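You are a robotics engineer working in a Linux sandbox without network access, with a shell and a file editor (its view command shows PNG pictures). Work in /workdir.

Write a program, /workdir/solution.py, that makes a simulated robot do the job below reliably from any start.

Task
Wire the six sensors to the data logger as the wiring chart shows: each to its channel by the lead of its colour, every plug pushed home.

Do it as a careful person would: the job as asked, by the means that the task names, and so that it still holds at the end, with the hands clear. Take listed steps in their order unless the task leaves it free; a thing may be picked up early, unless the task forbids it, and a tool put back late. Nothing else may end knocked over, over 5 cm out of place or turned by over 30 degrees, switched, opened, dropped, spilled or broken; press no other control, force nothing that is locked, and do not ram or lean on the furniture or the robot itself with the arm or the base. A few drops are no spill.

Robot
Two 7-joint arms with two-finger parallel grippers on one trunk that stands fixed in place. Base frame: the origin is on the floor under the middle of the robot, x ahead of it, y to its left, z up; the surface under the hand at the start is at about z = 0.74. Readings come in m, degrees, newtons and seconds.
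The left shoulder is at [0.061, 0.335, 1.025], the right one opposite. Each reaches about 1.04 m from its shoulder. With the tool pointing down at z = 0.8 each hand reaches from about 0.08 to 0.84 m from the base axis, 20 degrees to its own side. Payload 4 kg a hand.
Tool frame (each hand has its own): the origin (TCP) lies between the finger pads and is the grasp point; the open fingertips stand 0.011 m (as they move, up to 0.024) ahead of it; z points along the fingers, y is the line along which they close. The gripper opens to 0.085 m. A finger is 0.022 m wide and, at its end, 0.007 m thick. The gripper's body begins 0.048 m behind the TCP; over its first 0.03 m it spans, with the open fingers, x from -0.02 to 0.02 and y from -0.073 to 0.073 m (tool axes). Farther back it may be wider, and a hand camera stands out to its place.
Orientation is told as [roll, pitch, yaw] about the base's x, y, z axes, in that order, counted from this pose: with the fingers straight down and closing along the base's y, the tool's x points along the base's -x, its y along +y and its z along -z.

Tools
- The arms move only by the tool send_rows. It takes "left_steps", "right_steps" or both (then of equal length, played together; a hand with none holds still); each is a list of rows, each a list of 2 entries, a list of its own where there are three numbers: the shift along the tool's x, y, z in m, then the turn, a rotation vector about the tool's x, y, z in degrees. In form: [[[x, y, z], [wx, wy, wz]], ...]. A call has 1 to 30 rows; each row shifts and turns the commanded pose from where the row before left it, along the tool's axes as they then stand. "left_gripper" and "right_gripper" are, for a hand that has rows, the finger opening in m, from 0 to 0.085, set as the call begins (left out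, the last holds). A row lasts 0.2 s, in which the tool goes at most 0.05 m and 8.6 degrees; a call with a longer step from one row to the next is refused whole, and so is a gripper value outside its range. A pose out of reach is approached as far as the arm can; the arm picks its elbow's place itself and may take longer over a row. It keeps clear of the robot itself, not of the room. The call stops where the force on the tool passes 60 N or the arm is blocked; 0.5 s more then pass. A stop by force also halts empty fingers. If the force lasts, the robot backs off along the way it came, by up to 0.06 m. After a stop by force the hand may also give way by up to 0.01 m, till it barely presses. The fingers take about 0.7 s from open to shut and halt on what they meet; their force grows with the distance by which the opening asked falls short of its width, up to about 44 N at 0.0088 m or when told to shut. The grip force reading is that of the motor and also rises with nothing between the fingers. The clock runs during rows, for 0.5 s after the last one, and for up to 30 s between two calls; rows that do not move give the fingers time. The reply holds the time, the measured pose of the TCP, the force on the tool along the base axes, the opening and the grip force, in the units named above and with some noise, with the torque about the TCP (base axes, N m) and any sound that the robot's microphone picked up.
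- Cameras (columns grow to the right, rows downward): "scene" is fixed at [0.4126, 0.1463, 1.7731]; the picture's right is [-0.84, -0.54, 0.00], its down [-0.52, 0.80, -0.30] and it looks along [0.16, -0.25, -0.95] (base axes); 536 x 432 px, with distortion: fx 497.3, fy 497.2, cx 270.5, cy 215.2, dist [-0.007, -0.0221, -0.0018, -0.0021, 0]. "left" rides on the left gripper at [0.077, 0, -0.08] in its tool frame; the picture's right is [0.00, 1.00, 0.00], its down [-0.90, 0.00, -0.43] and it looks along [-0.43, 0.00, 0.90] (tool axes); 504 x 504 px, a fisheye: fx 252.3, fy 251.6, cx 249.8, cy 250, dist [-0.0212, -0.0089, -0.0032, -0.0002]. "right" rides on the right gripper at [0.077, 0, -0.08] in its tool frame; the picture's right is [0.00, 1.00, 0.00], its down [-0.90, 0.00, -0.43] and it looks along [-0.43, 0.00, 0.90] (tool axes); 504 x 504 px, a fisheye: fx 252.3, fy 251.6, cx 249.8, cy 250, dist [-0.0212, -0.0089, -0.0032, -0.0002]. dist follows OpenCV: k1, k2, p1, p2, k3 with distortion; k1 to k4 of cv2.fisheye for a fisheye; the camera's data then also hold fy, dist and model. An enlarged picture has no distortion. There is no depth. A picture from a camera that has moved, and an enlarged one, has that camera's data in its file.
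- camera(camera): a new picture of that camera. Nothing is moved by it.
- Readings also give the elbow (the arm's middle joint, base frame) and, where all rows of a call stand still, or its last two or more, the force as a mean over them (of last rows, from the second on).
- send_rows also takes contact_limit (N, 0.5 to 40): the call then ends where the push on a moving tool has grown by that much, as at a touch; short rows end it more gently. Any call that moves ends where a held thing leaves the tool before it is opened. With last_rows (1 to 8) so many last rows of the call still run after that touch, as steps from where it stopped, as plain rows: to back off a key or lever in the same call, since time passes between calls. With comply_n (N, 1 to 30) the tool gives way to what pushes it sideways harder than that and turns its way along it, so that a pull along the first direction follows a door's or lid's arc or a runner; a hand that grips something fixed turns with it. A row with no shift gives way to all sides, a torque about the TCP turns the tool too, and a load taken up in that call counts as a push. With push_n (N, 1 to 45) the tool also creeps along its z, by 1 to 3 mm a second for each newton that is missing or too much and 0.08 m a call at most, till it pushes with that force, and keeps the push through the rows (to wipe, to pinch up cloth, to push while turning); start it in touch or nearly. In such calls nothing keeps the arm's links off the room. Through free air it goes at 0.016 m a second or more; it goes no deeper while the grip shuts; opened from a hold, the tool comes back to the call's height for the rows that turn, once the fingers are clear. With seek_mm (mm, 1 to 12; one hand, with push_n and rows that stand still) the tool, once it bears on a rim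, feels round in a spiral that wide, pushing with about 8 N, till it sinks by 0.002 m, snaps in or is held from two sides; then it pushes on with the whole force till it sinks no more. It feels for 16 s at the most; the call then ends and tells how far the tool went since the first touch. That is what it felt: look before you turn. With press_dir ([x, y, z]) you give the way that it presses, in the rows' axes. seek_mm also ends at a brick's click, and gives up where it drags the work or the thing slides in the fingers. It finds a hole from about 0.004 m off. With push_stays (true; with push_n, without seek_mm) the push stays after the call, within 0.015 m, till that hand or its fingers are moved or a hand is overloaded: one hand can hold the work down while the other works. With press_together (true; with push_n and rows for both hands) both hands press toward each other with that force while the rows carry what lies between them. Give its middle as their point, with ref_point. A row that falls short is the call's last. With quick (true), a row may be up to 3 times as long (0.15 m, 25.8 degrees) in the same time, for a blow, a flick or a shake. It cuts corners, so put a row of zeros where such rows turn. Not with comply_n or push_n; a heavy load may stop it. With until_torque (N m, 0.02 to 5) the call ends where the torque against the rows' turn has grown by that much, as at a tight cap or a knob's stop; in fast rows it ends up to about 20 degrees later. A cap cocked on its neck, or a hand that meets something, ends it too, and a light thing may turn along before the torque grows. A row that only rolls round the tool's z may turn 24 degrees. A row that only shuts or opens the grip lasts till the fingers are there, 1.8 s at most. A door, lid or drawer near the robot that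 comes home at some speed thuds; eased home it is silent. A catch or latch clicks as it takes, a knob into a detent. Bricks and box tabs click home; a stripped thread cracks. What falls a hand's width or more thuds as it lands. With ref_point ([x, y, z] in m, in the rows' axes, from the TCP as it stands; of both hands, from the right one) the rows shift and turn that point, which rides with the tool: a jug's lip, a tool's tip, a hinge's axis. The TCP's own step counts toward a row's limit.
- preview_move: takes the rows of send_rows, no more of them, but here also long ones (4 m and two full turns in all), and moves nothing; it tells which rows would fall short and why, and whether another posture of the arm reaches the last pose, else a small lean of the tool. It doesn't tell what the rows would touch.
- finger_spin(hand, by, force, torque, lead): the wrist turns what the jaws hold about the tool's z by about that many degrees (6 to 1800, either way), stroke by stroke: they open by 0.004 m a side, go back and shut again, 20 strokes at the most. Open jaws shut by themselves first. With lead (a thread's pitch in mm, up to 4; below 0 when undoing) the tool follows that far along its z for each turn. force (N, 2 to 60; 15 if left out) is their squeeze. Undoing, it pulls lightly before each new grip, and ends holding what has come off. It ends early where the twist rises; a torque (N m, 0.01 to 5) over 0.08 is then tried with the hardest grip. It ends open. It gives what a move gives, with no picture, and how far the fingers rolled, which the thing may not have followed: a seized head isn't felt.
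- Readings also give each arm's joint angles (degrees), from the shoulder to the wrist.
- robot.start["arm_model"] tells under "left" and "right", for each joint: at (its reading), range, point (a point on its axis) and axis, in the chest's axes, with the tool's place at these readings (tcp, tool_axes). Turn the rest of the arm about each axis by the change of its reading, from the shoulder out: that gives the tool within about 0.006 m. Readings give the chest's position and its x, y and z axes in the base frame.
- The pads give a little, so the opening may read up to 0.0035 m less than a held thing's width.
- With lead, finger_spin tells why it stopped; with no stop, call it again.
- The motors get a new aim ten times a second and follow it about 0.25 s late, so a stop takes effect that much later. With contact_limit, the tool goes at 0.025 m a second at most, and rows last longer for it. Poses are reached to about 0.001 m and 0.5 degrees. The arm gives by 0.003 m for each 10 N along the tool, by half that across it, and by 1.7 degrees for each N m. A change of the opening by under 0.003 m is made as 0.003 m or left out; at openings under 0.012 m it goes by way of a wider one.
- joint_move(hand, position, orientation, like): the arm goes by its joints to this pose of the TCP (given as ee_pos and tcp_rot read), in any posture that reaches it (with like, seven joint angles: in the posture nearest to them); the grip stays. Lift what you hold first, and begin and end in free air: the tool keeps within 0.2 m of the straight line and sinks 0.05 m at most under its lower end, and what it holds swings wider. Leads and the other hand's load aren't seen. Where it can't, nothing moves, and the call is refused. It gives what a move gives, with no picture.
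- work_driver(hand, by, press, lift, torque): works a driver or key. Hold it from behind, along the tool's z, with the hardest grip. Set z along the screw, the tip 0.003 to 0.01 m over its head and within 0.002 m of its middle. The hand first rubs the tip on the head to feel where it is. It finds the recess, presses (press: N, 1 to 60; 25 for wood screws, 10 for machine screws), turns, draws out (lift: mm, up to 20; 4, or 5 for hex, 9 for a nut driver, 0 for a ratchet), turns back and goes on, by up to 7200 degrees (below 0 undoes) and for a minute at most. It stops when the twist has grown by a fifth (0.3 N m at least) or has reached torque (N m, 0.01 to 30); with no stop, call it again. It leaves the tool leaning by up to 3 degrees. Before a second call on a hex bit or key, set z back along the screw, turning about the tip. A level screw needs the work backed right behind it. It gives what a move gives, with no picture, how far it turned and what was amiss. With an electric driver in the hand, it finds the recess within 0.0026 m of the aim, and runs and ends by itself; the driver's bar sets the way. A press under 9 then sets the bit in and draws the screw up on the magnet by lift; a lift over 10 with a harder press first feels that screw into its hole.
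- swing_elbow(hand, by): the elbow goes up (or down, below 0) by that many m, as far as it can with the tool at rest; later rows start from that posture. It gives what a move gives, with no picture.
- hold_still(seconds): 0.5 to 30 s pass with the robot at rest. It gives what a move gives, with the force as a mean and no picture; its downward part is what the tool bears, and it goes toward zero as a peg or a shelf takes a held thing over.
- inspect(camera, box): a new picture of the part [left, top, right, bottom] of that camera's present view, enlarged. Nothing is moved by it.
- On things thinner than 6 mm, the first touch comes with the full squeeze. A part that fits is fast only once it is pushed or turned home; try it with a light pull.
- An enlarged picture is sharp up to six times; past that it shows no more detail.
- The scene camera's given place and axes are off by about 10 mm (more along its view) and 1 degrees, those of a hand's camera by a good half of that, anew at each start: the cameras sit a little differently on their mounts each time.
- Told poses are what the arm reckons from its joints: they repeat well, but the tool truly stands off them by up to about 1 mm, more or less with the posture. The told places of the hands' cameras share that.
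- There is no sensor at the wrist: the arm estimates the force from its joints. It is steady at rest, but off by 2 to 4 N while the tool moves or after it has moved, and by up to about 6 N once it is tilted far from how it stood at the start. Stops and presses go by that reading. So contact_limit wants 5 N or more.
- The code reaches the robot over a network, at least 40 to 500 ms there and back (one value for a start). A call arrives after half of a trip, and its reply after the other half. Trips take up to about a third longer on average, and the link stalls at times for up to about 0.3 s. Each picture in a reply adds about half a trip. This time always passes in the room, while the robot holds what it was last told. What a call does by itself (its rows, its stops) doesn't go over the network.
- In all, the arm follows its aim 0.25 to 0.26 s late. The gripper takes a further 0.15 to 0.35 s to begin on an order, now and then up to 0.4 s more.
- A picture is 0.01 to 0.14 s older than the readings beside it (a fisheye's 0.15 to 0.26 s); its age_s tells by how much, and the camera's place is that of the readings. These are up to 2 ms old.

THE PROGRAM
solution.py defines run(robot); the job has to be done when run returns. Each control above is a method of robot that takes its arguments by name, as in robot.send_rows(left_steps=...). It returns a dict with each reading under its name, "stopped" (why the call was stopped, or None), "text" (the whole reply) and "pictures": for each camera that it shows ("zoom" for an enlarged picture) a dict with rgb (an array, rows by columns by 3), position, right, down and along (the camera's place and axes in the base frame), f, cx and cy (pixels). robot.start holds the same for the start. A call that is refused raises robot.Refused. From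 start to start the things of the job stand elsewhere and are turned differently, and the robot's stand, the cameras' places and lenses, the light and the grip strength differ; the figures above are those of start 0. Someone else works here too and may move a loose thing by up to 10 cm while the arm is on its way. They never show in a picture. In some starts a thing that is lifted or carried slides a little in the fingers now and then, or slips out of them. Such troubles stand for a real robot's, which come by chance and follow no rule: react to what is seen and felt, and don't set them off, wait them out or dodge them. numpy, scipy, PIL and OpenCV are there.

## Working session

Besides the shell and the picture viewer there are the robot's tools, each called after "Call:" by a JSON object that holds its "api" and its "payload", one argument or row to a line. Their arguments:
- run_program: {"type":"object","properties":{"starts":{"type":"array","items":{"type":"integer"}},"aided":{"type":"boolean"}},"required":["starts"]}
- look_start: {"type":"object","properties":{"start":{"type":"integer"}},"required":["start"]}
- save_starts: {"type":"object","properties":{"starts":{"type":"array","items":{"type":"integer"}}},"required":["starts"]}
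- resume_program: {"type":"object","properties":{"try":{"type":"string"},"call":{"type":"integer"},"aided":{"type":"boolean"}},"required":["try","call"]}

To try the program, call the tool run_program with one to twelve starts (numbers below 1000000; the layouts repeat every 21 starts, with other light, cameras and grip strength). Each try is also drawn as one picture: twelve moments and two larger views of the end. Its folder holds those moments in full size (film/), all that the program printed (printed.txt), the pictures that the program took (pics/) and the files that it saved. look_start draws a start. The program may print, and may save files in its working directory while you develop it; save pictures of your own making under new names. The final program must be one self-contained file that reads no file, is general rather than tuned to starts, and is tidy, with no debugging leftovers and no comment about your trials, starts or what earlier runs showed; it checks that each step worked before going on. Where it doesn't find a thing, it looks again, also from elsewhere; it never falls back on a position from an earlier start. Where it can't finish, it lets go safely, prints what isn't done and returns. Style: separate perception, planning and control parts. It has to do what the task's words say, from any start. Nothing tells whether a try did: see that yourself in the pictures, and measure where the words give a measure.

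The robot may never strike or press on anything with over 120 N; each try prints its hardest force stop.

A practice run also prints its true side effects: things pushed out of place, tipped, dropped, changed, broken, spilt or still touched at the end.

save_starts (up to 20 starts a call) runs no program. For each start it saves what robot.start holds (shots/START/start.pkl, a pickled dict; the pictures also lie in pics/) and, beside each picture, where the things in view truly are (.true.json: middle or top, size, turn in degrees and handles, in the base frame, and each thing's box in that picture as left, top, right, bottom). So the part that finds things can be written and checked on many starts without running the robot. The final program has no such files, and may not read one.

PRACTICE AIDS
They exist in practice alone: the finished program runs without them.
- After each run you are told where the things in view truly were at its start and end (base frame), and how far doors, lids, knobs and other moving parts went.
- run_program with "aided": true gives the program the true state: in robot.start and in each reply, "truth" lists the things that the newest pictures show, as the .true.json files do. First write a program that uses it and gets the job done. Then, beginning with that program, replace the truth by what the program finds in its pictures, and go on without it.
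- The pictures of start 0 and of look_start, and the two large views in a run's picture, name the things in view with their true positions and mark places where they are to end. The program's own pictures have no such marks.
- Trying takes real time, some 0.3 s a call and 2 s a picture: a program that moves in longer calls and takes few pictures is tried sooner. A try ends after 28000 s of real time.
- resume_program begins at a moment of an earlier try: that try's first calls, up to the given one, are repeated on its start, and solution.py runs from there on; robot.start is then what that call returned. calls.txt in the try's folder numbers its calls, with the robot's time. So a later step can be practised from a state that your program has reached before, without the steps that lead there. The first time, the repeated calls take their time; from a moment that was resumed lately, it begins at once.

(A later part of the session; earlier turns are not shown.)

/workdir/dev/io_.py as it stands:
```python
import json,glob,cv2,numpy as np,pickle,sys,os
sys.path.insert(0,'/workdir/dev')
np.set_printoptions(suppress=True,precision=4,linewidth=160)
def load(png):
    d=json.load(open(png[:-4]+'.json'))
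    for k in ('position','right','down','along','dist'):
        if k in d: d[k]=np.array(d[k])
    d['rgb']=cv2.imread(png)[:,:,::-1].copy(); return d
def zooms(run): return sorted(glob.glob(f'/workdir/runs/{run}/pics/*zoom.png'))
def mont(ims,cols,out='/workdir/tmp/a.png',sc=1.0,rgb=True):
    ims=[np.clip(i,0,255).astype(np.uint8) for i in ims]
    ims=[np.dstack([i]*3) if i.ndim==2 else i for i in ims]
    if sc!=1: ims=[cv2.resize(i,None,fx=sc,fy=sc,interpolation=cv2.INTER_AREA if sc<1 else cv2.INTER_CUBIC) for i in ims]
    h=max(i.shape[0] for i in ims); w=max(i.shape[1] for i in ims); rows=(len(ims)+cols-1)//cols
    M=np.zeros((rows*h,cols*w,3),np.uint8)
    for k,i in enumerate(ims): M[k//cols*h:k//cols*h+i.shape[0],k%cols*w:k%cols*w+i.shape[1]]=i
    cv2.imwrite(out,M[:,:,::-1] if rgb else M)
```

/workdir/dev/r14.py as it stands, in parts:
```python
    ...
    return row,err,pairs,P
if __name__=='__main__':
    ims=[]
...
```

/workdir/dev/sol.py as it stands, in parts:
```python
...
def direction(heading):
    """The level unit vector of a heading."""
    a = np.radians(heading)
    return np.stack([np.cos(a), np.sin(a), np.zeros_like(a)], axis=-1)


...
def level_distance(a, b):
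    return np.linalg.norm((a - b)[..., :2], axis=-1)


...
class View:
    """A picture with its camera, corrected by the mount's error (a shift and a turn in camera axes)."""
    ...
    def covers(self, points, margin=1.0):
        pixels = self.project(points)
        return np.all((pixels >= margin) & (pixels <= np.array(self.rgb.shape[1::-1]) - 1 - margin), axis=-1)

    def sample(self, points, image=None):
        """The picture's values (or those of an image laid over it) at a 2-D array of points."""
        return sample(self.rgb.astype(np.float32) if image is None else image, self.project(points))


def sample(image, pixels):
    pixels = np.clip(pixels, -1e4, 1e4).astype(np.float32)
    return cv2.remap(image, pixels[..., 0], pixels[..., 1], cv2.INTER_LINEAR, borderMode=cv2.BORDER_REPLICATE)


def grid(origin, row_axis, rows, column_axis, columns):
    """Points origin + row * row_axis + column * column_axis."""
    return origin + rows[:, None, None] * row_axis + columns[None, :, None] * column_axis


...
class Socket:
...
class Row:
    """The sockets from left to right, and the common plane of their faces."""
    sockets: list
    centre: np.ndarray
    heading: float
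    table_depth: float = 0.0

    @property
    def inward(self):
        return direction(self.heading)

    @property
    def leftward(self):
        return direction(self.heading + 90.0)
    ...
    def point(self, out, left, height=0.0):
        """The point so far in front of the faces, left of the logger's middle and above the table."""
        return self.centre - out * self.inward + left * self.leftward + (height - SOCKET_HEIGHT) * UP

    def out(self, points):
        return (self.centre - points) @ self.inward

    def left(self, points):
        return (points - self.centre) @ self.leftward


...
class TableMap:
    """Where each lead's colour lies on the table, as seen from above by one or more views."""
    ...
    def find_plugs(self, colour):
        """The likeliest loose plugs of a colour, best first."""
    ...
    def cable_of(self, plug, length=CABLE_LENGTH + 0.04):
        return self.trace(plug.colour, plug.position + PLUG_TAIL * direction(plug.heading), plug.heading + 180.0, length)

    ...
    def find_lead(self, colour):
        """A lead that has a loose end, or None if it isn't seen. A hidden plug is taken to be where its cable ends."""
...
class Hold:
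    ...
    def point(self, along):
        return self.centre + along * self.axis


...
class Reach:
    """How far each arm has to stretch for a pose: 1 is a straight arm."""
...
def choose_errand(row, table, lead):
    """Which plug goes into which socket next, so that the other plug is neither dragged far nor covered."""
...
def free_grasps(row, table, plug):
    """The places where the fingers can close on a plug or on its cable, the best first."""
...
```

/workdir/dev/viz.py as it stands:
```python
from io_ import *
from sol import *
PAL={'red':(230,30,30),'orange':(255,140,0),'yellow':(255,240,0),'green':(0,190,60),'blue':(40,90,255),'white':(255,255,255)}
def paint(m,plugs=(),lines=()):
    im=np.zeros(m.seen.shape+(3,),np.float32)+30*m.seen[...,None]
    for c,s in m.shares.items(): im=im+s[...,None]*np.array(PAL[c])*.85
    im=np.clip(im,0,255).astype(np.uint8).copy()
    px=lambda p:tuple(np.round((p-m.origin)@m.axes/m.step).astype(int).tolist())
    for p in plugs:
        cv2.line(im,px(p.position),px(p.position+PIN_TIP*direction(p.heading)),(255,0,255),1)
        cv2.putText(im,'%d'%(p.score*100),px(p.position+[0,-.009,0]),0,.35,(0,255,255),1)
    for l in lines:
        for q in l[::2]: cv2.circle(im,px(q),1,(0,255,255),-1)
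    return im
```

```bash
cd /workdir && cat > dev/step.py <<'EOF'
from viz import *
import sol
def load_step(run,n):
    st,V=pickle.load(open(f'/workdir/runs/{run}/step{n:02d}.pkl','rb'))
    r=st['row']; row=Row([Socket(**s) for s in r['sockets']],r['centre'],r['heading'],r['table_depth'] or .333)
    reach=Reach.__new__(Reach); vars(reach).update(st['reach'])
    views=[View(v['pic'],st['err'][v['hand']]) for v in V]
    return st,row,reach,views,V
def overview(run,n):
    st,row,reach,views,V=load_step(run,n)
    m=TableMap(row,views[:4],(0,row.table_depth),(-.6,.6),.001)
    return m,row,reach,views,st
def photo(m):
    img=np.zeros(m.seen.shape+(3,),np.float32); near=np.full(m.seen.shape,9.)
    for v in m.views:
        d=np.where(v.covers(m.points),np.linalg.norm(m.points-v.position,axis=-1),9); img=np.where((d<near)[...,None],v.sample(m.points),img); near=np.minimum(d,near)
    return img
def close_map(row,view,plug):
    mid=plug.position-0.035*direction(plug.heading); o,l=row.out(mid),row.left(mid)
    return TableMap(row,[view],(o-.095,o+.095),(l-.095,l+.095),.0005)
if __name__=='__main__':
    # step.py run:step ...  -> overview photo + close view of each
    ims=[]
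    for a in sys.argv[1:]:
        run,n=a.split(':'); m,row,reach,views,st=overview(run,int(n))
        im=np.ascontiguousarray(np.clip(photo(m)[:,130:1070],0,255).astype(np.uint8)); cv2.putText(im,a,(5,320),0,.6,(0,0,0),2)
        extra=[cv2.resize(v.rgb,(int(v.rgb.shape[1]*im.shape[0]/v.rgb.shape[0]),im.shape[0]),interpolation=cv2.INTER_AREA) for v in views[4:6]]
        ims.append(np.hstack([im]+extra))
    mont(ims,1)
EOF
python dev/step.py 019_start0:4 019_start0:16 019_start0:18 019_start15:22
```

```text
(no output)
```

View /workdir/tmp/a.png

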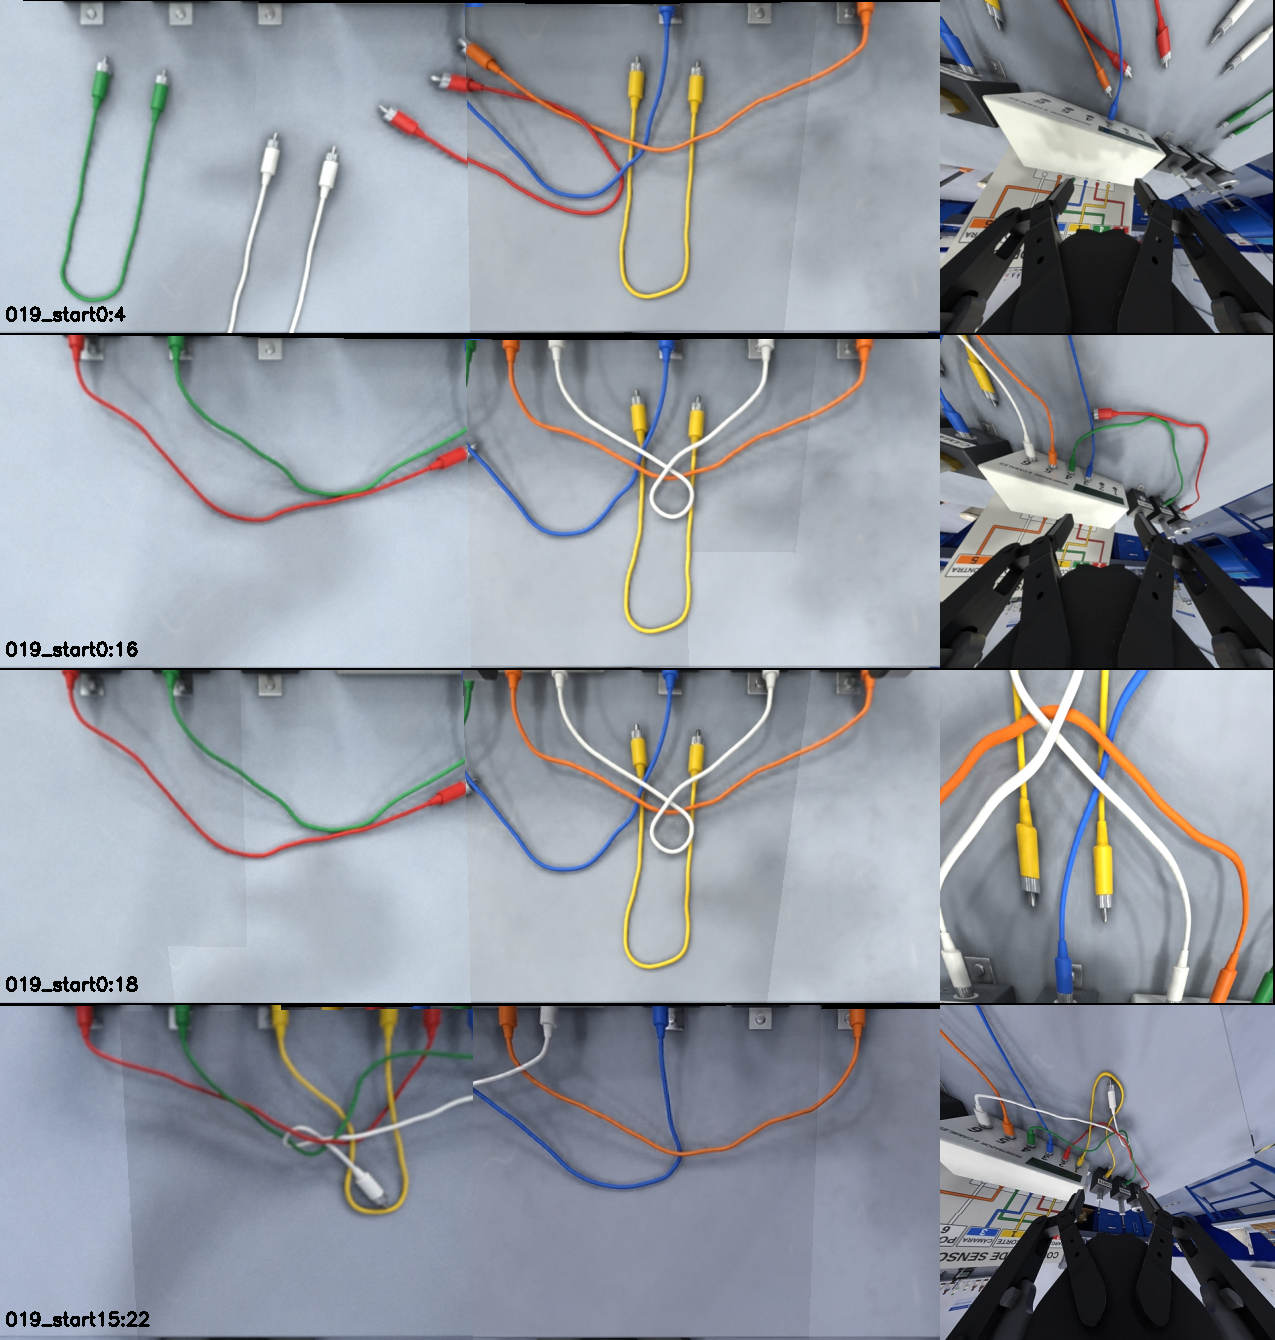

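```bash
cd /workdir && for s in 10 15; do echo "# $s"; grep -B3 -A1 -E "GO FAILED|thud" runs/019_start$s/log.txt | grep -vE "offset_of|^--|shut|choose" | cut -c1-210; done | head -70
cat > dev/why.py <<'EOF'
from step import *
run,n=sys.argv[1].split(':'); colour=sys.argv[2]
m,row,reach,views,st=overview(run,int(n))
lead=m.find_lead(colour); e=choose_errand(row,m,lead); print(e.plug,lead.plugs)
p=views[4].picture; print({k:p[k] for k in p if k in('f','cx','cy','model')},p['rgb'].shape)
c=close_map(row,views[4],e.plug); F=c.find_plugs(colour); print(F)
plug=min(F,key=lambda p:level_distance(p.position,e.plug.position),default=e.plug)
fr=sol.fingers_have_room; hc=sol.hand_is_clear
def fr2(t,col,g): r=fr(t,col,g); print('%.0f'%(g.behind*1000),'room' if r else 'no',hc(row,g.pose),end='; '); return r
sol.fingers_have_room=fr2
G=list(free_grasps(row,c,plug)); print(len(G))
mont([photo(c),paint(c,F,[c.cable_of(plug,.12)])],2)
EOF
python dev/why.py 019_start0:18 yellow
```

```text
# 10
 247   445  take right orange[574.6 -168.6] h-11 s0.88 G(b2 P([568.7 -167.5 765.9] y-11 p-12)) => H([-2.1 -0.0 20.4] p-12.0)
 248   456   > ('r', '[574.3 -317.1 841.5]', [3.5, 7.1, -0.2], 0.014) stopped in row 14 (right hand): the force on the tool changed by as mu None
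 248   456   GO FAILED ('right', 'P([648.1 -458.3 804.6] y0 p-12)', 'P([574.3 -317.1 841.5] y-5 p-13)', [-32.3, 47.5, -55.8, 102.6, -121.1, -47.7, -55.3])
 248   456  plug_in right orange-sensor H([-2.1 -0.0 20.4] p-12.0) => False
 406   751    > ('l', '[584.2 52.2 764.9]', [-1.2, 1.7, 8.0], 0.0027) None None
 407   757   > ('l', '[517.2 -35.8 775.1]', [2.7, 1.8, 2.3], 0.0025) stopped in row 8 (left hand): the force on the tool changed by as much None
 407   757   GO FAILED ('left', 'P([486.3 -66.0 772.8] y50 p-4)', 'P([517.2 -35.8 775.1] y52 p-5)', [23.1, 59.2, -37.7, 74.7, -136.1, -60.5, -121.5])
 410   762  take left white[654.6 155.4] h58 s0.85 G(b124 P([584.1 52.6 764.8] y50 p-4)) => None
# 15
 228   415  take right orange[561.5 -214.7] h-20 s0.90 G(b2 P([555.9 -212.6 766.0] y-20 p-12)) => H([-0.9 -0.0 18.8] p-12.0)
 229   425   > ('r', '[567.5 -361.8 838.3]', [3.3, 3.2, -2.0], 0.0139) stopped in row 14 (right hand): the force on the tool changed by as mu None
 229   425   GO FAILED ('right', 'P([649.1 -509.0 803.4] y0 p-12)', 'P([567.5 -361.8 838.3] y-9 p-13)', [-40.3, 50.9, -61.8, 103.6, -116.1, -51.4, -58.6])
 229   425  plug_in right orange-sensor H([-0.9 -0.0 18.8] p-12.0) => False
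 393   727  take left white[639.6 81.0] h10 s0.90 G(b29 P([610.2 75.4 765.0] y11 p-4)) => H([-28.7 0.0 20.1] p-4.0)
 394   731   > ('l', '[552.2 70.6 839.7]', [5.1, -1.1, -1.6], 0.0082) stopped in row 6 (left hand): the force on the tool changed by as much None
 394   731   GO FAILED ('left', 'P([535.1 130.7 795.0] y14 p-4)', 'P([552.2 70.6 839.7] y12 p-5)', [1.2, 55.0, -55.0, 83.4, -128.0, -64.6, -77.8])
 395   735   lower left P([550.8 70.3 766.1] y12 p-5) => 0.0013
 398   741  put_down left P([506.1 123.3 765.0] y14 p-4) => None
 398   741  ==== step 15 take_step RGYYRBGO.B.O 
 399   744  > ('l', '[604.8 169.8 1101.0]', [-0.2, 1.3, -0.6], 0.0853) ('r', '[605.7 -429.1 1100.2]', [-1.0, 0.8, 0.2], 0.0847) None thud
 443   828    > ('l', '[580.5 57.7 765.0]', [-1.1, 1.6, 6.9], 0.0024) None None
 444   831   > ('l', '[546.7 73.1 774.0]', [3.6, -2.5, 0.2], 0.002) stopped in row 4 (left hand): the force on the tool changed by as much None
 444   831   GO FAILED ('left', 'P([485.8 101.7 773.0] y-23 p-4)', 'P([546.7 73.1 774.0] y-22 p-5)', [-0.1, 60.1, -52.9, 88.7, -122.2, -55.6, -48.0])
 448   838   GO FAILED ('left', 'P([546.7 73.1 840.2] y-22 p-5)', 'P([551.7 74.9 838.9] y-22 p-6)', [-1.7, 54.8, -56.5, 86.0, -127.5, -61.6, -44.2])
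 448   838  take left white[645.8 23.5] h-35 s0.94 G(b74 P([581.4 61.5 765.0] y-23 p-4)) => None
 448   838  ==== step 18 take_step RGYYRBGO.B.O 
 449   839  > ('l', '[583.9 81.6 879.8]', [18.7, -10.9, -15.5], 0.0609) ('r', '[537.5 -441.4 1099.2]', [0.7, 0.3, 1.1], 0.0847) stopped in row 4 (left hand): the force on the tool passed its limit a None
 449   839  GO FAILED ('left', 'P([605.0 170.8 1100.2] y0 p0)', 'P([583.9 81.6 879.8] y-15 p-7)', [-3.2, 53.0, -57.1, 79.5, -131.7, -64.9, -43.5]) ('right', 'P([605.8 -429.2 1100.2] y0 p0)', 'P([537.5 -441.4 10
Plug(colour='yellow', position=array([ 0.6247, -0.2974,  0.7474]), heading=3.75, score=0.6915811553556594) [Plug(colour='yellow', position=array([ 0.6181, -0.3549,  0.7474]), heading=-4.5, score=0.7701517362068472), Plug(colour='yellow', position=array([ 0.6247, -0.2974,  0.7474]), heading=3.75, score=0.6915811553556594)]
{'f': 344.2, 'cx': 258.0, 'cy': 694.7} (504, 504, 3)
[Plug(colour='yellow', position=array([ 0.6169, -0.355 ,  0.7474]), heading=-4.860000000000014, score=0.8577243443122342), Plug(colour='yellow', position=array([ 0.6236, -0.2978,  0.7474]), heading=4.75, score=0.8257708323386139)]
2 no True; 8 no True; 29 no True; 59 no True; 64 no True; 0
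```

View /workdir/tmp/a.png

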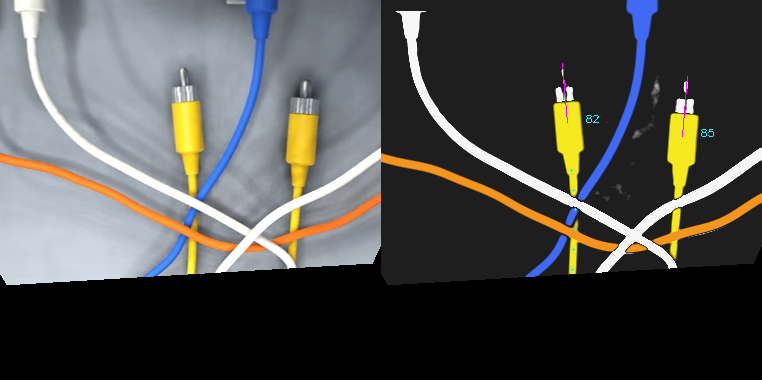

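```bash
cd /workdir && cat > dev/seq.py <<'EOF'
from step import *
# seq.py cols x0 x1 run:a,b,c ...  overview photos only
cols,x0,x1=map(int,sys.argv[1:4]); ims=[]
for a in sys.argv[4:]:
    run,ns=a.split(':')
    for n in ns.split(','):
        st,row,reach,views,V=load_step(run,int(n))
        m=TableMap.__new__(TableMap); m.views=views[:4]
        m.points=grid(row.point(0,.6,.007),-row.inward,np.arange(0,.333,.001),-row.leftward,np.arange(0,1.2,.001)); m.seen=m.points[...,0]>0
        im=np.ascontiguousarray(np.clip(photo(m)[:,x0:x1],0,255).astype(np.uint8)); cv2.putText(im,run[-2:]+':'+n,(5,320),0,.7,(0,0,0),2); im[:,-3:]=0; im[-3:]=0
        ims.append(im)
mont(ims,cols,sc=min(1,1500/(cols*(x1-x0))))
EOF
python dev/seq.py 4 520 1020 019_start10:8,9,10,11 019_start15:7,8,9,10 && cp tmp/a.png tmp/b.png && python dev/seq.py 4 180 740 019_start15:11,13,14,15,16,17,19,20
```

```text
(no output)
```

View /workdir/tmp/b.png

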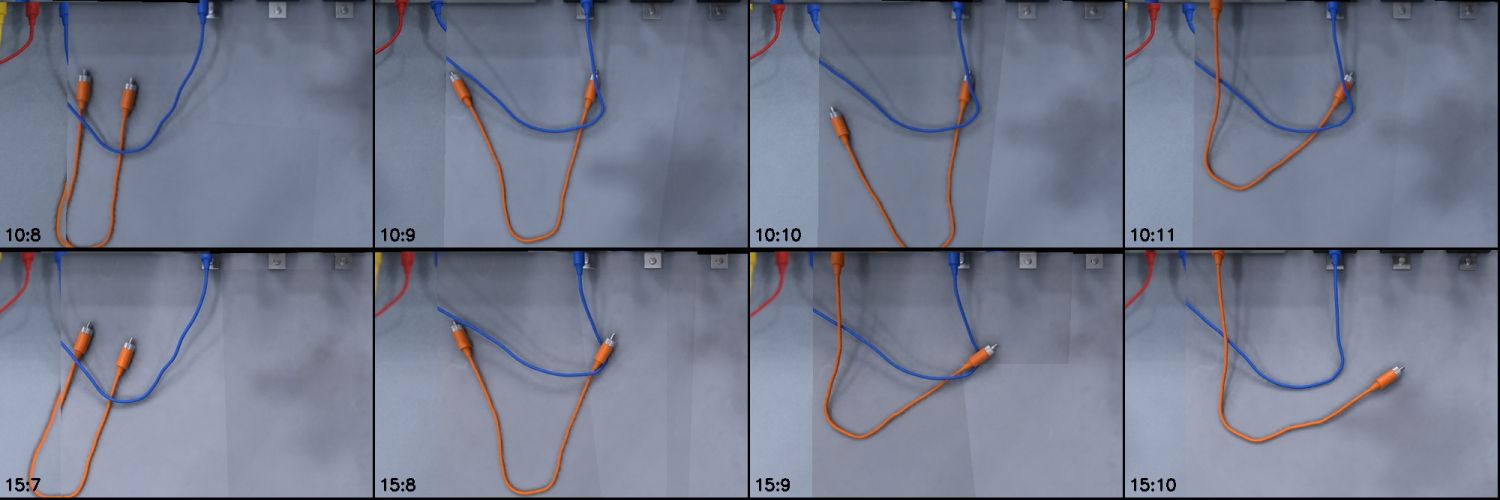

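View /workdir/tmp/a.png

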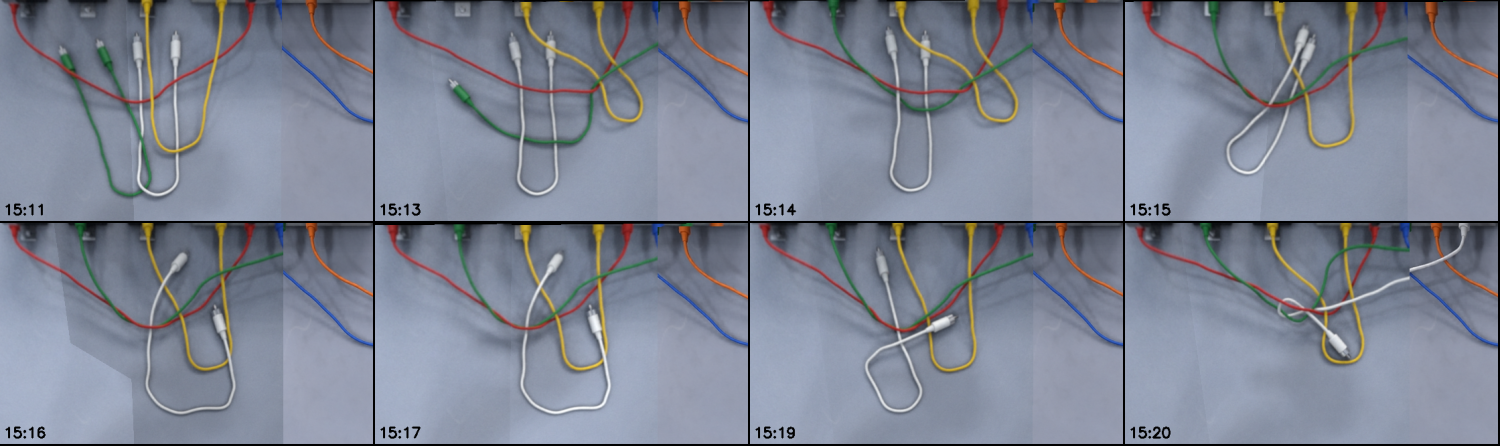

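```bash
cd /workdir && wc -l parts/*.py && cat parts/00_head.py parts/40_planning.py
```

```text
  184 parts/00_head.py
  204 parts/10_sockets.py
  123 parts/20_chart.py
  209 parts/30_table.py
   99 parts/35_held.py
  271 parts/40_planning.py
  147 parts/50_control.py
  319 parts/60_job.py
 1556 total
"""Wire six sensors to a data logger, as the wiring chart behind it shows.

The program surveys the sockets (which also calibrates the hand cameras), reads
the chart, and then repeats: map the table, choose a move, take a plug, measure
how it sits in the fingers and push it home. It ends by checking every socket.

Parts: geometry, perception, planning, control, and the job that ties them together.
Lengths are in metres and angles in degrees, in the base frame unless said otherwise.
"""
import itertools
from collections import Counter
from dataclasses import dataclass, replace

import cv2
import numpy as np
from scipy import ndimage
from scipy.optimize import least_squares, linear_sum_assignment
from scipy.spatial.transform import Rotation

HANDS = ("left", "right")
SIDE = {"left": 1.0, "right": -1.0}
OTHER = {"left": "right", "right": "left"}
COLOURS = ("red", "orange", "yellow", "green", "blue", "white")

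# The bench and its sockets.
TABLE_Z = 0.74
SOCKET_HEIGHT = 0.045
RING_RADIUS = {"channel": 0.0082, "sensor": 0.0103}
HOLE_RADIUS = 0.0033
BRACKET_DEPTH = 0.026

# A plug: places along its axis, from the middle of its coloured body, and radii.
PIN_TIP = 0.030
COLLAR_FRONT = 0.021
BODY_FRONT = 0.0121
SHOULDER = -0.0117
RELIEF_STEP = -0.0185
PLUG_TAIL = -0.0237
PLUG_RADIUS = 0.007
COLLAR_RADIUS = 0.00635
RELIEF_RADII = (0.003, 0.0037)
CABLE_RADIUS = 0.002
CABLE_LENGTH = 0.43

# The hand, in its tool frame.
FINGERTIP = 0.024
FINGER_HALF_WIDTH = 0.011
FINGER_THICKNESS = 0.007
CAMERA_MOUNT = np.array([0.077, 0.0, -0.08])
CAMERA_AXES = np.array([[0.0, 1.0, 0.0], [-0.902, 0.0, -0.4317], [-0.4317, 0.0, 0.902]]).T


# =============================================================================
# Geometry
# =============================================================================

TOOL_DOWN = np.diag([-1.0, 1.0, -1.0])
UP = np.array([0.0, 0.0, 1.0])


def unit(v):
    v = np.asarray(v, float)
    return v / np.linalg.norm(v, axis=-1, keepdims=True)


def wrap(angle):
    return (angle + 180.0) % 360.0 - 180.0


def direction(heading):
    """The level unit vector of a heading."""
    a = np.radians(heading)
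    return np.stack([np.cos(a), np.sin(a), np.zeros_like(a)], axis=-1)


def heading_of(v):
    return float(np.degrees(np.arctan2(v[1], v[0])))


def level_distance(a, b):
    return np.linalg.norm((a - b)[..., :2], axis=-1)


@dataclass
class Pose:
    """A tool pose. From pointing down it is pitched, rolled about the forward axis, then yawed."""
    position: np.ndarray
    yaw: float = 0.0
    pitch: float = 0.0
    roll: float = 0.0

    def __post_init__(self):
        self.position = np.array(self.position, float)

    @property
    def axes(self):
        return Rotation.from_euler("ZXY", [self.yaw, self.roll, self.pitch], degrees=True).as_matrix() @ TOOL_DOWN

    @classmethod
    def from_axes(cls, position, axes, near_yaw=0.0):
        yaw, roll, pitch = Rotation.from_matrix(axes @ TOOL_DOWN).as_euler("ZXY", degrees=True)
        return cls(position, near_yaw + wrap(yaw - near_yaw), pitch, roll)

    @classmethod
    def placing(cls, tool_point, at, yaw=0.0, pitch=0.0, roll=0.0):
        """The pose that puts a point of the tool at a place."""
        pose = cls(at, yaw, pitch, roll)
        return pose.shifted(-pose.axes @ tool_point)

    def shifted(self, by):
        return replace(self, position=self.position + by)

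    def at_height(self, z):
        return self.shifted(UP * (z - self.position[2]))

    def to_base(self, points):
        return np.asarray(points) @ self.axes.T + self.position

    def to_tool(self, points):
        return (np.asarray(points) - self.position) @ self.axes

    def angle_to(self, other):
        return float(np.linalg.norm([other.yaw - self.yaw, other.pitch - self.pitch, other.roll - self.roll]))

    def towards(self, other, part):
        return Pose(self.position + part * (other.position - self.position),
                    self.yaw + part * (other.yaw - self.yaw),
                    self.pitch + part * (other.pitch - self.pitch),
                    self.roll + part * (other.roll - self.roll))


class View:
    """A picture with its camera, corrected by the mount's error (a shift and a turn in camera axes)."""

    def __init__(self, picture, mount_error=np.zeros(6)):
        self.picture = picture
        self.rgb = picture["rgb"]
        told = np.stack([picture["right"], picture["down"], picture["along"]], axis=1)
        self.position = picture["position"] + told @ mount_error[:3]
        self.axes = told @ Rotation.from_rotvec(mount_error[3:]).as_matrix()
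        self.focal = np.array([picture["f"], picture.get("fy", picture["f"])])
        self.centre = np.array([picture["cx"], picture["cy"]])
        self.fisheye = picture["dist"] if picture.get("model") == "fisheye" else None

    def project(self, points):
        local = (np.asarray(points) - self.position) @ self.axes
        if self.fisheye is None:
            return local[..., :2] / np.maximum(local[..., 2:], 1e-6) * self.focal + self.centre
        off_axis = np.maximum(np.linalg.norm(local[..., :2], axis=-1, keepdims=True), 1e-9)
        angle = np.arctan2(off_axis, local[..., 2:])
        bent = angle * (1 + sum(k * angle ** (2 * i + 2) for i, k in enumerate(self.fisheye)))
        return local[..., :2] / off_axis * bent * self.focal + self.centre

    def rays(self, pixels):
        """Unit rays through the pixels of an enlarged (undistorted) picture."""
        flat = (np.asarray(pixels, float) - self.centre) / self.focal
        return unit(np.concatenate([flat, np.ones_like(flat[..., :1])], axis=-1) @ self.axes.T)

    def on_plane(self, pixels, point, normal):
        rays = self.rays(pixels)
        return self.position + rays * (np.dot(point - self.position, normal) / (rays @ normal))[..., None]

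    def covers(self, points, margin=1.0):
        pixels = self.project(points)
        return np.all((pixels >= margin) & (pixels <= np.array(self.rgb.shape[1::-1]) - 1 - margin), axis=-1)

    def sample(self, points, image=None):
        """The picture's values (or those of an image laid over it) at a 2-D array of points."""
        return sample(self.rgb.astype(np.float32) if image is None else image, self.project(points))


def sample(image, pixels):
    pixels = np.clip(pixels, -1e4, 1e4).astype(np.float32)
    return cv2.remap(image, pixels[..., 0], pixels[..., 1], cv2.INTER_LINEAR, borderMode=cv2.BORDER_REPLICATE)


def grid(origin, row_axis, rows, column_axis, columns):
    """Points origin + row * row_axis + column * column_axis."""
    return origin + rows[:, None, None] * row_axis + columns[None, :, None] * column_axis


def blur(image, sigma):
    return cv2.GaussianBlur(image, (0, 0), sigma)



# =============================================================================
# Planning: poses and paths
# =============================================================================

PLUG_PITCH = -12.0
CABLE_PITCH = -4.0
PLUG_OPENING = 0.021
CABLE_OPENING = 0.014
TRAVEL_HEIGHT = 0.10
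TRAVEL_LANE = 0.11
STANDOFF = 0.031
MOST_PUSH = 0.022


class Reach:
    """How far each arm has to stretch for a pose: 1 is a straight arm."""

    def __init__(self, start):
        self.shoulder, self.arm_length, self.wrist = {}, {}, {}
        for hand in HANDS:
            model = start["arm_model"][hand]
            shoulder, elbow, wrist = np.array(model["point"])[[1, 3, 5]]
            self.shoulder[hand] = start["chest position"] + shoulder @ np.array(start["chest axes"])
            self.arm_length[hand] = np.linalg.norm(elbow - shoulder) + np.linalg.norm(wrist - elbow)
            self.wrist[hand] = np.array([0.0, 0.0, -np.linalg.norm(model["tcp"] - wrist)])

    def stretch(self, hand, poses):
        wrists = np.array([pose.to_base(self.wrist[hand]) for pose in poses])
        return np.linalg.norm(wrists - self.shoulder[hand], axis=1).max() / self.arm_length[hand]

    def hands_for(self, poses):
        """The hands that reach all of the poses, the more comfortable one first."""
        stretches = {hand: self.stretch(hand, poses) for hand in HANDS}
        return [hand for hand in sorted(HANDS, key=stretches.get) if stretches[hand] < 0.98]


def viewing_pose(target, distance, yaw, pitch):
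    """The pose whose camera looks straight at a point."""
    return Pose.placing(CAMERA_MOUNT + distance * CAMERA_AXES[:, 2], target, yaw, pitch)


def aside_pose(hand, busy_poses):
    """Where an idle hand waits, well away from the other one's poses."""
    side = SIDE[hand]
    y = side * max(0.25, 0.38 + max(side * pose.position[1] for pose in busy_poses))
    return Pose([0.42, y, 1.1], side * 15.0)


def grasp_pose(row, point, yaw, pitch):
    """The pose with the fingertips on the table, on both sides of a point."""
    tilt = np.radians(pitch)
    height = row.table_z + FINGERTIP * np.cos(tilt) + FINGER_HALF_WIDTH * abs(np.sin(tilt))
    return Pose.placing(np.array([0.0, 0.0, (height - point[2]) / np.cos(tilt)]), point, yaw, pitch)


def usual_hold(row):
    """How a plug sits in the fingers when it is taken by its middle."""
    point = row.point(0.0, 0.0, PLUG_RADIUS)
    return Hold(grasp_pose(row, point, 0.0, PLUG_PITCH).to_tool(point), PLUG_PITCH)


def seat_pose(row, socket, hold, depth=0.0):
    """The pose that puts a held plug in line with a socket, so much deeper than home."""
    return Pose.placing(hold.centre, row.seat(socket, depth), row.heading, min(hold.pitch, -9.0))


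def is_firm(hold):
    """Whether a plug sits well enough between the pads to be pushed in."""
    return -0.014 < hold.centre[0] < 0.006 and hold.centre[2] < FINGERTIP and -28.0 < hold.pitch < -4.0


def raised(row, pose):
    return pose.at_height(max(pose.position[2], row.table_z + TRAVEL_HEIGHT))


def route(row, start, goal):
    """Waypoints that keep off the table and the sockets: up, out, across, in and down."""
    def in_lane(pose):
        return pose.shifted(-row.inward * max(0.0, TRAVEL_LANE - row.out(pose.position)))

    first, last = raised(row, start), raised(row, goal)
    return [first, in_lane(first), in_lane(last), last, goal]


def hand_outline():
    """Points on the lower outline of the hand with its fingers a little open, in the tool frame."""
    def ring(front, back, half_width, z):
        corners = np.array([[front, -half_width, z], [front, half_width, z], [back, half_width, z], [back, -half_width, z]])
        return np.linspace(corners, np.roll(corners, 1, axis=0), 12).reshape(-1, 3)

    levels = [ring(-0.011, 0.011, 0.018, FINGERTIP), ring(-0.012, 0.012, 0.02, -0.015),
              ring(-0.018, 0.018, 0.042, -0.03), ring(-0.018, 0.018, 0.066, -0.075)]
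    fingers = [np.linspace(low, high, 6).reshape(-1, 3) for low, high in zip(levels, levels[1:])]
    return np.vstack(fingers + [ring(-0.056, 0.03, 0.035, -0.082), ring(0.07, 0.10, 0.025, -0.08),
                                ring(-0.056, 0.085, 0.045, -0.125)])


def clear_of_row(row, points):
    """Whether points stand clear above the logger, the sensors and the plugs that are in."""
    out, left, height = row.out(points), row.left(points), points[:, 2] - row.table_z
    blocks = [(0.0, np.inf, 0.0, 0.10)]
    for socket in row.sockets:
        middle = row.left(socket.position)
        if socket.kind == "sensor":
            blocks += [(middle, 0.012, BRACKET_DEPTH, 0.006), (middle, 0.03, -0.014, 0.15), (middle, 0.012, -0.021, 0.185)]
        if socket.filled:
            blocks.append((middle, PLUG_RADIUS, COLLAR_FRONT - PLUG_TAIL, SOCKET_HEIGHT + PLUG_RADIUS))
    margin = 0.004
    return not any(((np.abs(left - middle) < half_width + margin) & (out < front + margin) & (height < top + margin)).any()
                   for middle, half_width, front, top in blocks)


HAND_OUTLINE = hand_outline()


def hand_is_clear(row, pose):
    return clear_of_row(row, pose.to_base(HAND_OUTLINE))


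def poses_to_look_down(row, reach, hand, point):
    """Poses that put a hand's camera as nearly straight above a point as it gets, the best first."""
    yaw = heading_of(point - reach.shoulder[hand])
    for behind, height in itertools.product((0.0, 0.025, 0.05, 0.08), (0.22, 0.27)):
        pose = Pose.placing(CAMERA_MOUNT, point - behind * direction(yaw) + height * UP, yaw, -20.0)
        if hand in reach.hands_for([pose]) and hand_is_clear(row, pose.shifted(-0.015 * UP)):
            yield pose


# =============================================================================
# Planning: which plug next, how to take it and where to
# =============================================================================

@dataclass
class Grasp:
    """Where to close the fingers on a lead: on a plug's body, or else on the cable behind it."""
    point: np.ndarray
    pose: Pose
    drawn_back: Pose
    behind: float

    @property
    def on_plug(self):
        return self.behind < -SHOULDER

    @property
    def opening(self):
        return PLUG_OPENING if self.on_plug else CABLE_OPENING


@dataclass
class Errand:
    """A loose plug, its socket, and where the lead's other end is."""
    plug: Plug
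    socket: Socket
    other_end: np.ndarray


def wired_curve(row, colour):
    """Roughly where a lead will lie once both of its plugs are in."""
    a, b = (row.seat(socket, PLUG_TAIL) for socket in row.of_colour(colour))
    t = np.linspace(0.0, 1.0, 80)[:, None]
    curves = [a + (b - a) * t * t * (3 - 2 * t) - row.inward * depth * 4 * t * (1 - t) for depth in np.arange(0.04, 0.24, 0.01)]
    return min(curves, key=lambda curve: abs(level_distance(curve[1:], curve[:-1]).sum() + 0.02 - CABLE_LENGTH))


def choose_lead(row, leads):
    """A half-wired lead, or else the first of the order that drags the fewest leads and buries the fewest plugs."""
    for lead in leads:
        if len(lead.plugs) == 1:
            return lead
    harm = {}
    for first, later in itertools.permutations(leads, 2):
        curve = wired_curve(row, first.colour)
        gaps = np.array([level_distance(curve, plug.position).min() for plug in later.plugs])
        harm[first, later] = np.exp(-(gaps / 0.035) ** 2).sum() + 1.5 * (later.colour in first.under)
    return min(itertools.permutations(leads), key=lambda order: sum(harm[pair] for pair in itertools.combinations(order, 2)))[0]


def choose_errand(row, table, lead):
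    """Which plug goes into which socket next, so that the other plug is neither dragged far nor covered."""
    sockets = sorted(row.of_colour(lead.colour), key=lambda socket: socket.filled)
    if len(lead.plugs) == 1:
        return Errand(lead.plugs[0], sockets[0], row.seat(sockets[1], PLUG_TAIL))
    options = []
    for (plug, other), (socket, other_socket) in itertools.product((lead.plugs, lead.plugs[::-1]), (sockets, sockets[::-1])):
        side = np.sign(row.left(plug.position) - row.left(other.position))
        other_end = other.position + PLUG_TAIL * direction(other.heading)
        spread = side * (row.left(socket.position) - row.left(other_socket.position))
        drag = max(0.0, level_distance(row.seat(socket, PLUG_TAIL), other_end) - 0.36) / 0.04
        crossing = 0.0 if spread > 0 else 1.5 if spread > -0.25 else 10.0
        covering = 2.0 * (side * (row.left(socket.position) - row.left(other.position)) < 0.04)
        blocked = 0.8 * (not any(grasp.on_plug for grasp in free_grasps(row, table, plug)))
        options.append((drag + crossing + covering + blocked, Errand(plug, socket, other_end)))
    return min(options, key=lambda option: option[0])[1]


def fingers_have_room(table, colour, grasp):
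    """Whether nothing but the lead itself lies under or between the fingers."""
    half_width = grasp.opening / 2 + FINGER_THICKNESS + 0.002
    along, across = np.arange(-0.017, 0.0131, 0.001), np.arange(-half_width, half_width + 0.0001, 0.001)
    own, others = (table.patch(layer, grasp.point, grasp.pose.yaw, along, across) > 0.5
                   for layer in (table.shares[colour], table.others[colour]))
    beside = np.abs(across) > (PLUG_RADIUS if grasp.on_plug else RELIEF_RADII[1]) + 0.0025
    short_of_collar = (along < grasp.behind + 0.006)[:, None]
    return ((own & beside) | (others & (beside | short_of_collar))).sum() < 12


def free_grasps(row, table, plug):
    """The places where the fingers can close on a plug or on its cable, the best first."""
    places = []
    if plug.score > 0.6:
        places += [(plug.position - behind * direction(plug.heading), plug.heading, behind, PLUG_PITCH) for behind in (0.002, 0.008)]
    cable = table.cable_of(plug, 0.12)
    for i in range(1, len(cable) - 2):
        if table.at(table.shares[plug.colour], cable[i - 1:i + 2]).min() > 0.4:
            places.append((cable[i], heading_of(cable[max(0, i - 2)] - cable[i + 2]), i * TRACE_STEP - PLUG_TAIL, CABLE_PITCH))
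    for point, heading, behind, pitch in places:
        pose = grasp_pose(row, point, heading, pitch)
        drawn_back = pose.shifted(0.008 * UP - (behind + PIN_TIP) * direction(heading))
        if not hand_is_clear(row, drawn_back):
            drawn_back = pose.shifted(0.008 * UP - PIN_TIP * row.inward)
        grasp = Grasp(point, pose, drawn_back, behind)
        if fingers_have_room(table, plug.colour, grasp) and hand_is_clear(row, pose):
            yield grasp


def wiring_hands(row, reach, pose, socket):
    """The hands that can take a plug at a pose and push it home."""
    hold = usual_hold(row)
    return reach.hands_for([pose, raised(row, pose), raised(row, seat_pose(row, socket, hold, -STANDOFF)),
                            seat_pose(row, socket, hold, MOST_PUSH)])


def laying_pose(row, reach, table, errand, hand, grasp, near):
    """The pose that lays the errand's plug on a free spot near a point, from where it can be wired. None if there is none."""
    own = table.shares[errand.plug.colour] > 0.4
    stays = level_distance(table.points, errand.other_end) < level_distance(table.points, errand.plug.position)
    taken = (table.others[errand.plug.colour] > 0.4) | (own & stays) | ~table.seen
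    room = ndimage.distance_transform_edt(~taken) * table.step
    spots = grid(row.point(0.0, 0.0, PLUG_RADIUS), -row.inward, np.arange(0.09, row.table_depth - 0.07, 0.01),
                 row.leftward, np.arange(-0.45, 0.451, 0.01)).reshape(-1, 3)
    spots, turns = np.repeat(spots, 3, axis=0), np.tile([0.0, -25.0, 25.0], len(spots))
    headings = row.heading + turns + np.clip(140.0 * (row.left(spots) - row.left(errand.other_end)), -45.0, 45.0)
    lengthwise = spots[:, None] + direction(headings)[:, None] * np.arange(-0.035, 0.026, 0.01)[:, None]
    cost = (level_distance(spots, near) + 0.3 * np.abs(row.left(spots) - row.left(errand.socket.position))
            + 12.0 * np.maximum(0.04 - table.at(room, lengthwise).min(axis=1), 0.0)
            + 6.0 * np.maximum(level_distance(spots, errand.other_end) - 0.33, 0.0) + 0.0005 * np.abs(turns))
    for i in np.argsort(cost):
        pose = grasp_pose(row, spots[i] - grasp.behind * direction(headings[i]), headings[i], grasp.pose.pitch)
        if (hand in reach.hands_for([raised(row, landing_start(pose))])
                and wiring_hands(row, reach, grasp_pose(row, spots[i], headings[i], PLUG_PITCH), errand.socket)):
            return pose
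    return None


def landing_start(pose):
    """A lead is laid down with a backward stroke, so that its plug comes to lie straight."""
    return pose.shifted(0.03 * direction(pose.yaw) + 0.03 * UP)


def possible_moves(row, reach, table, errand, grasps):
    """Ways to get on with an errand, the best first, as (hand, grasp, pose to lay the plug down at or None to wire it)."""
    for grasp in grasps:
        if grasp.on_plug:
            yield from ((hand, grasp, None) for hand in wiring_hands(row, reach, grasp.pose, errand.socket))
        for hand in reach.hands_for([grasp.pose, raised(row, grasp.pose)]):
            pose = laying_pose(row, reach, table, errand, hand, grasp, errand.plug.position)
            if pose is not None:
                yield hand, grasp, pose
```

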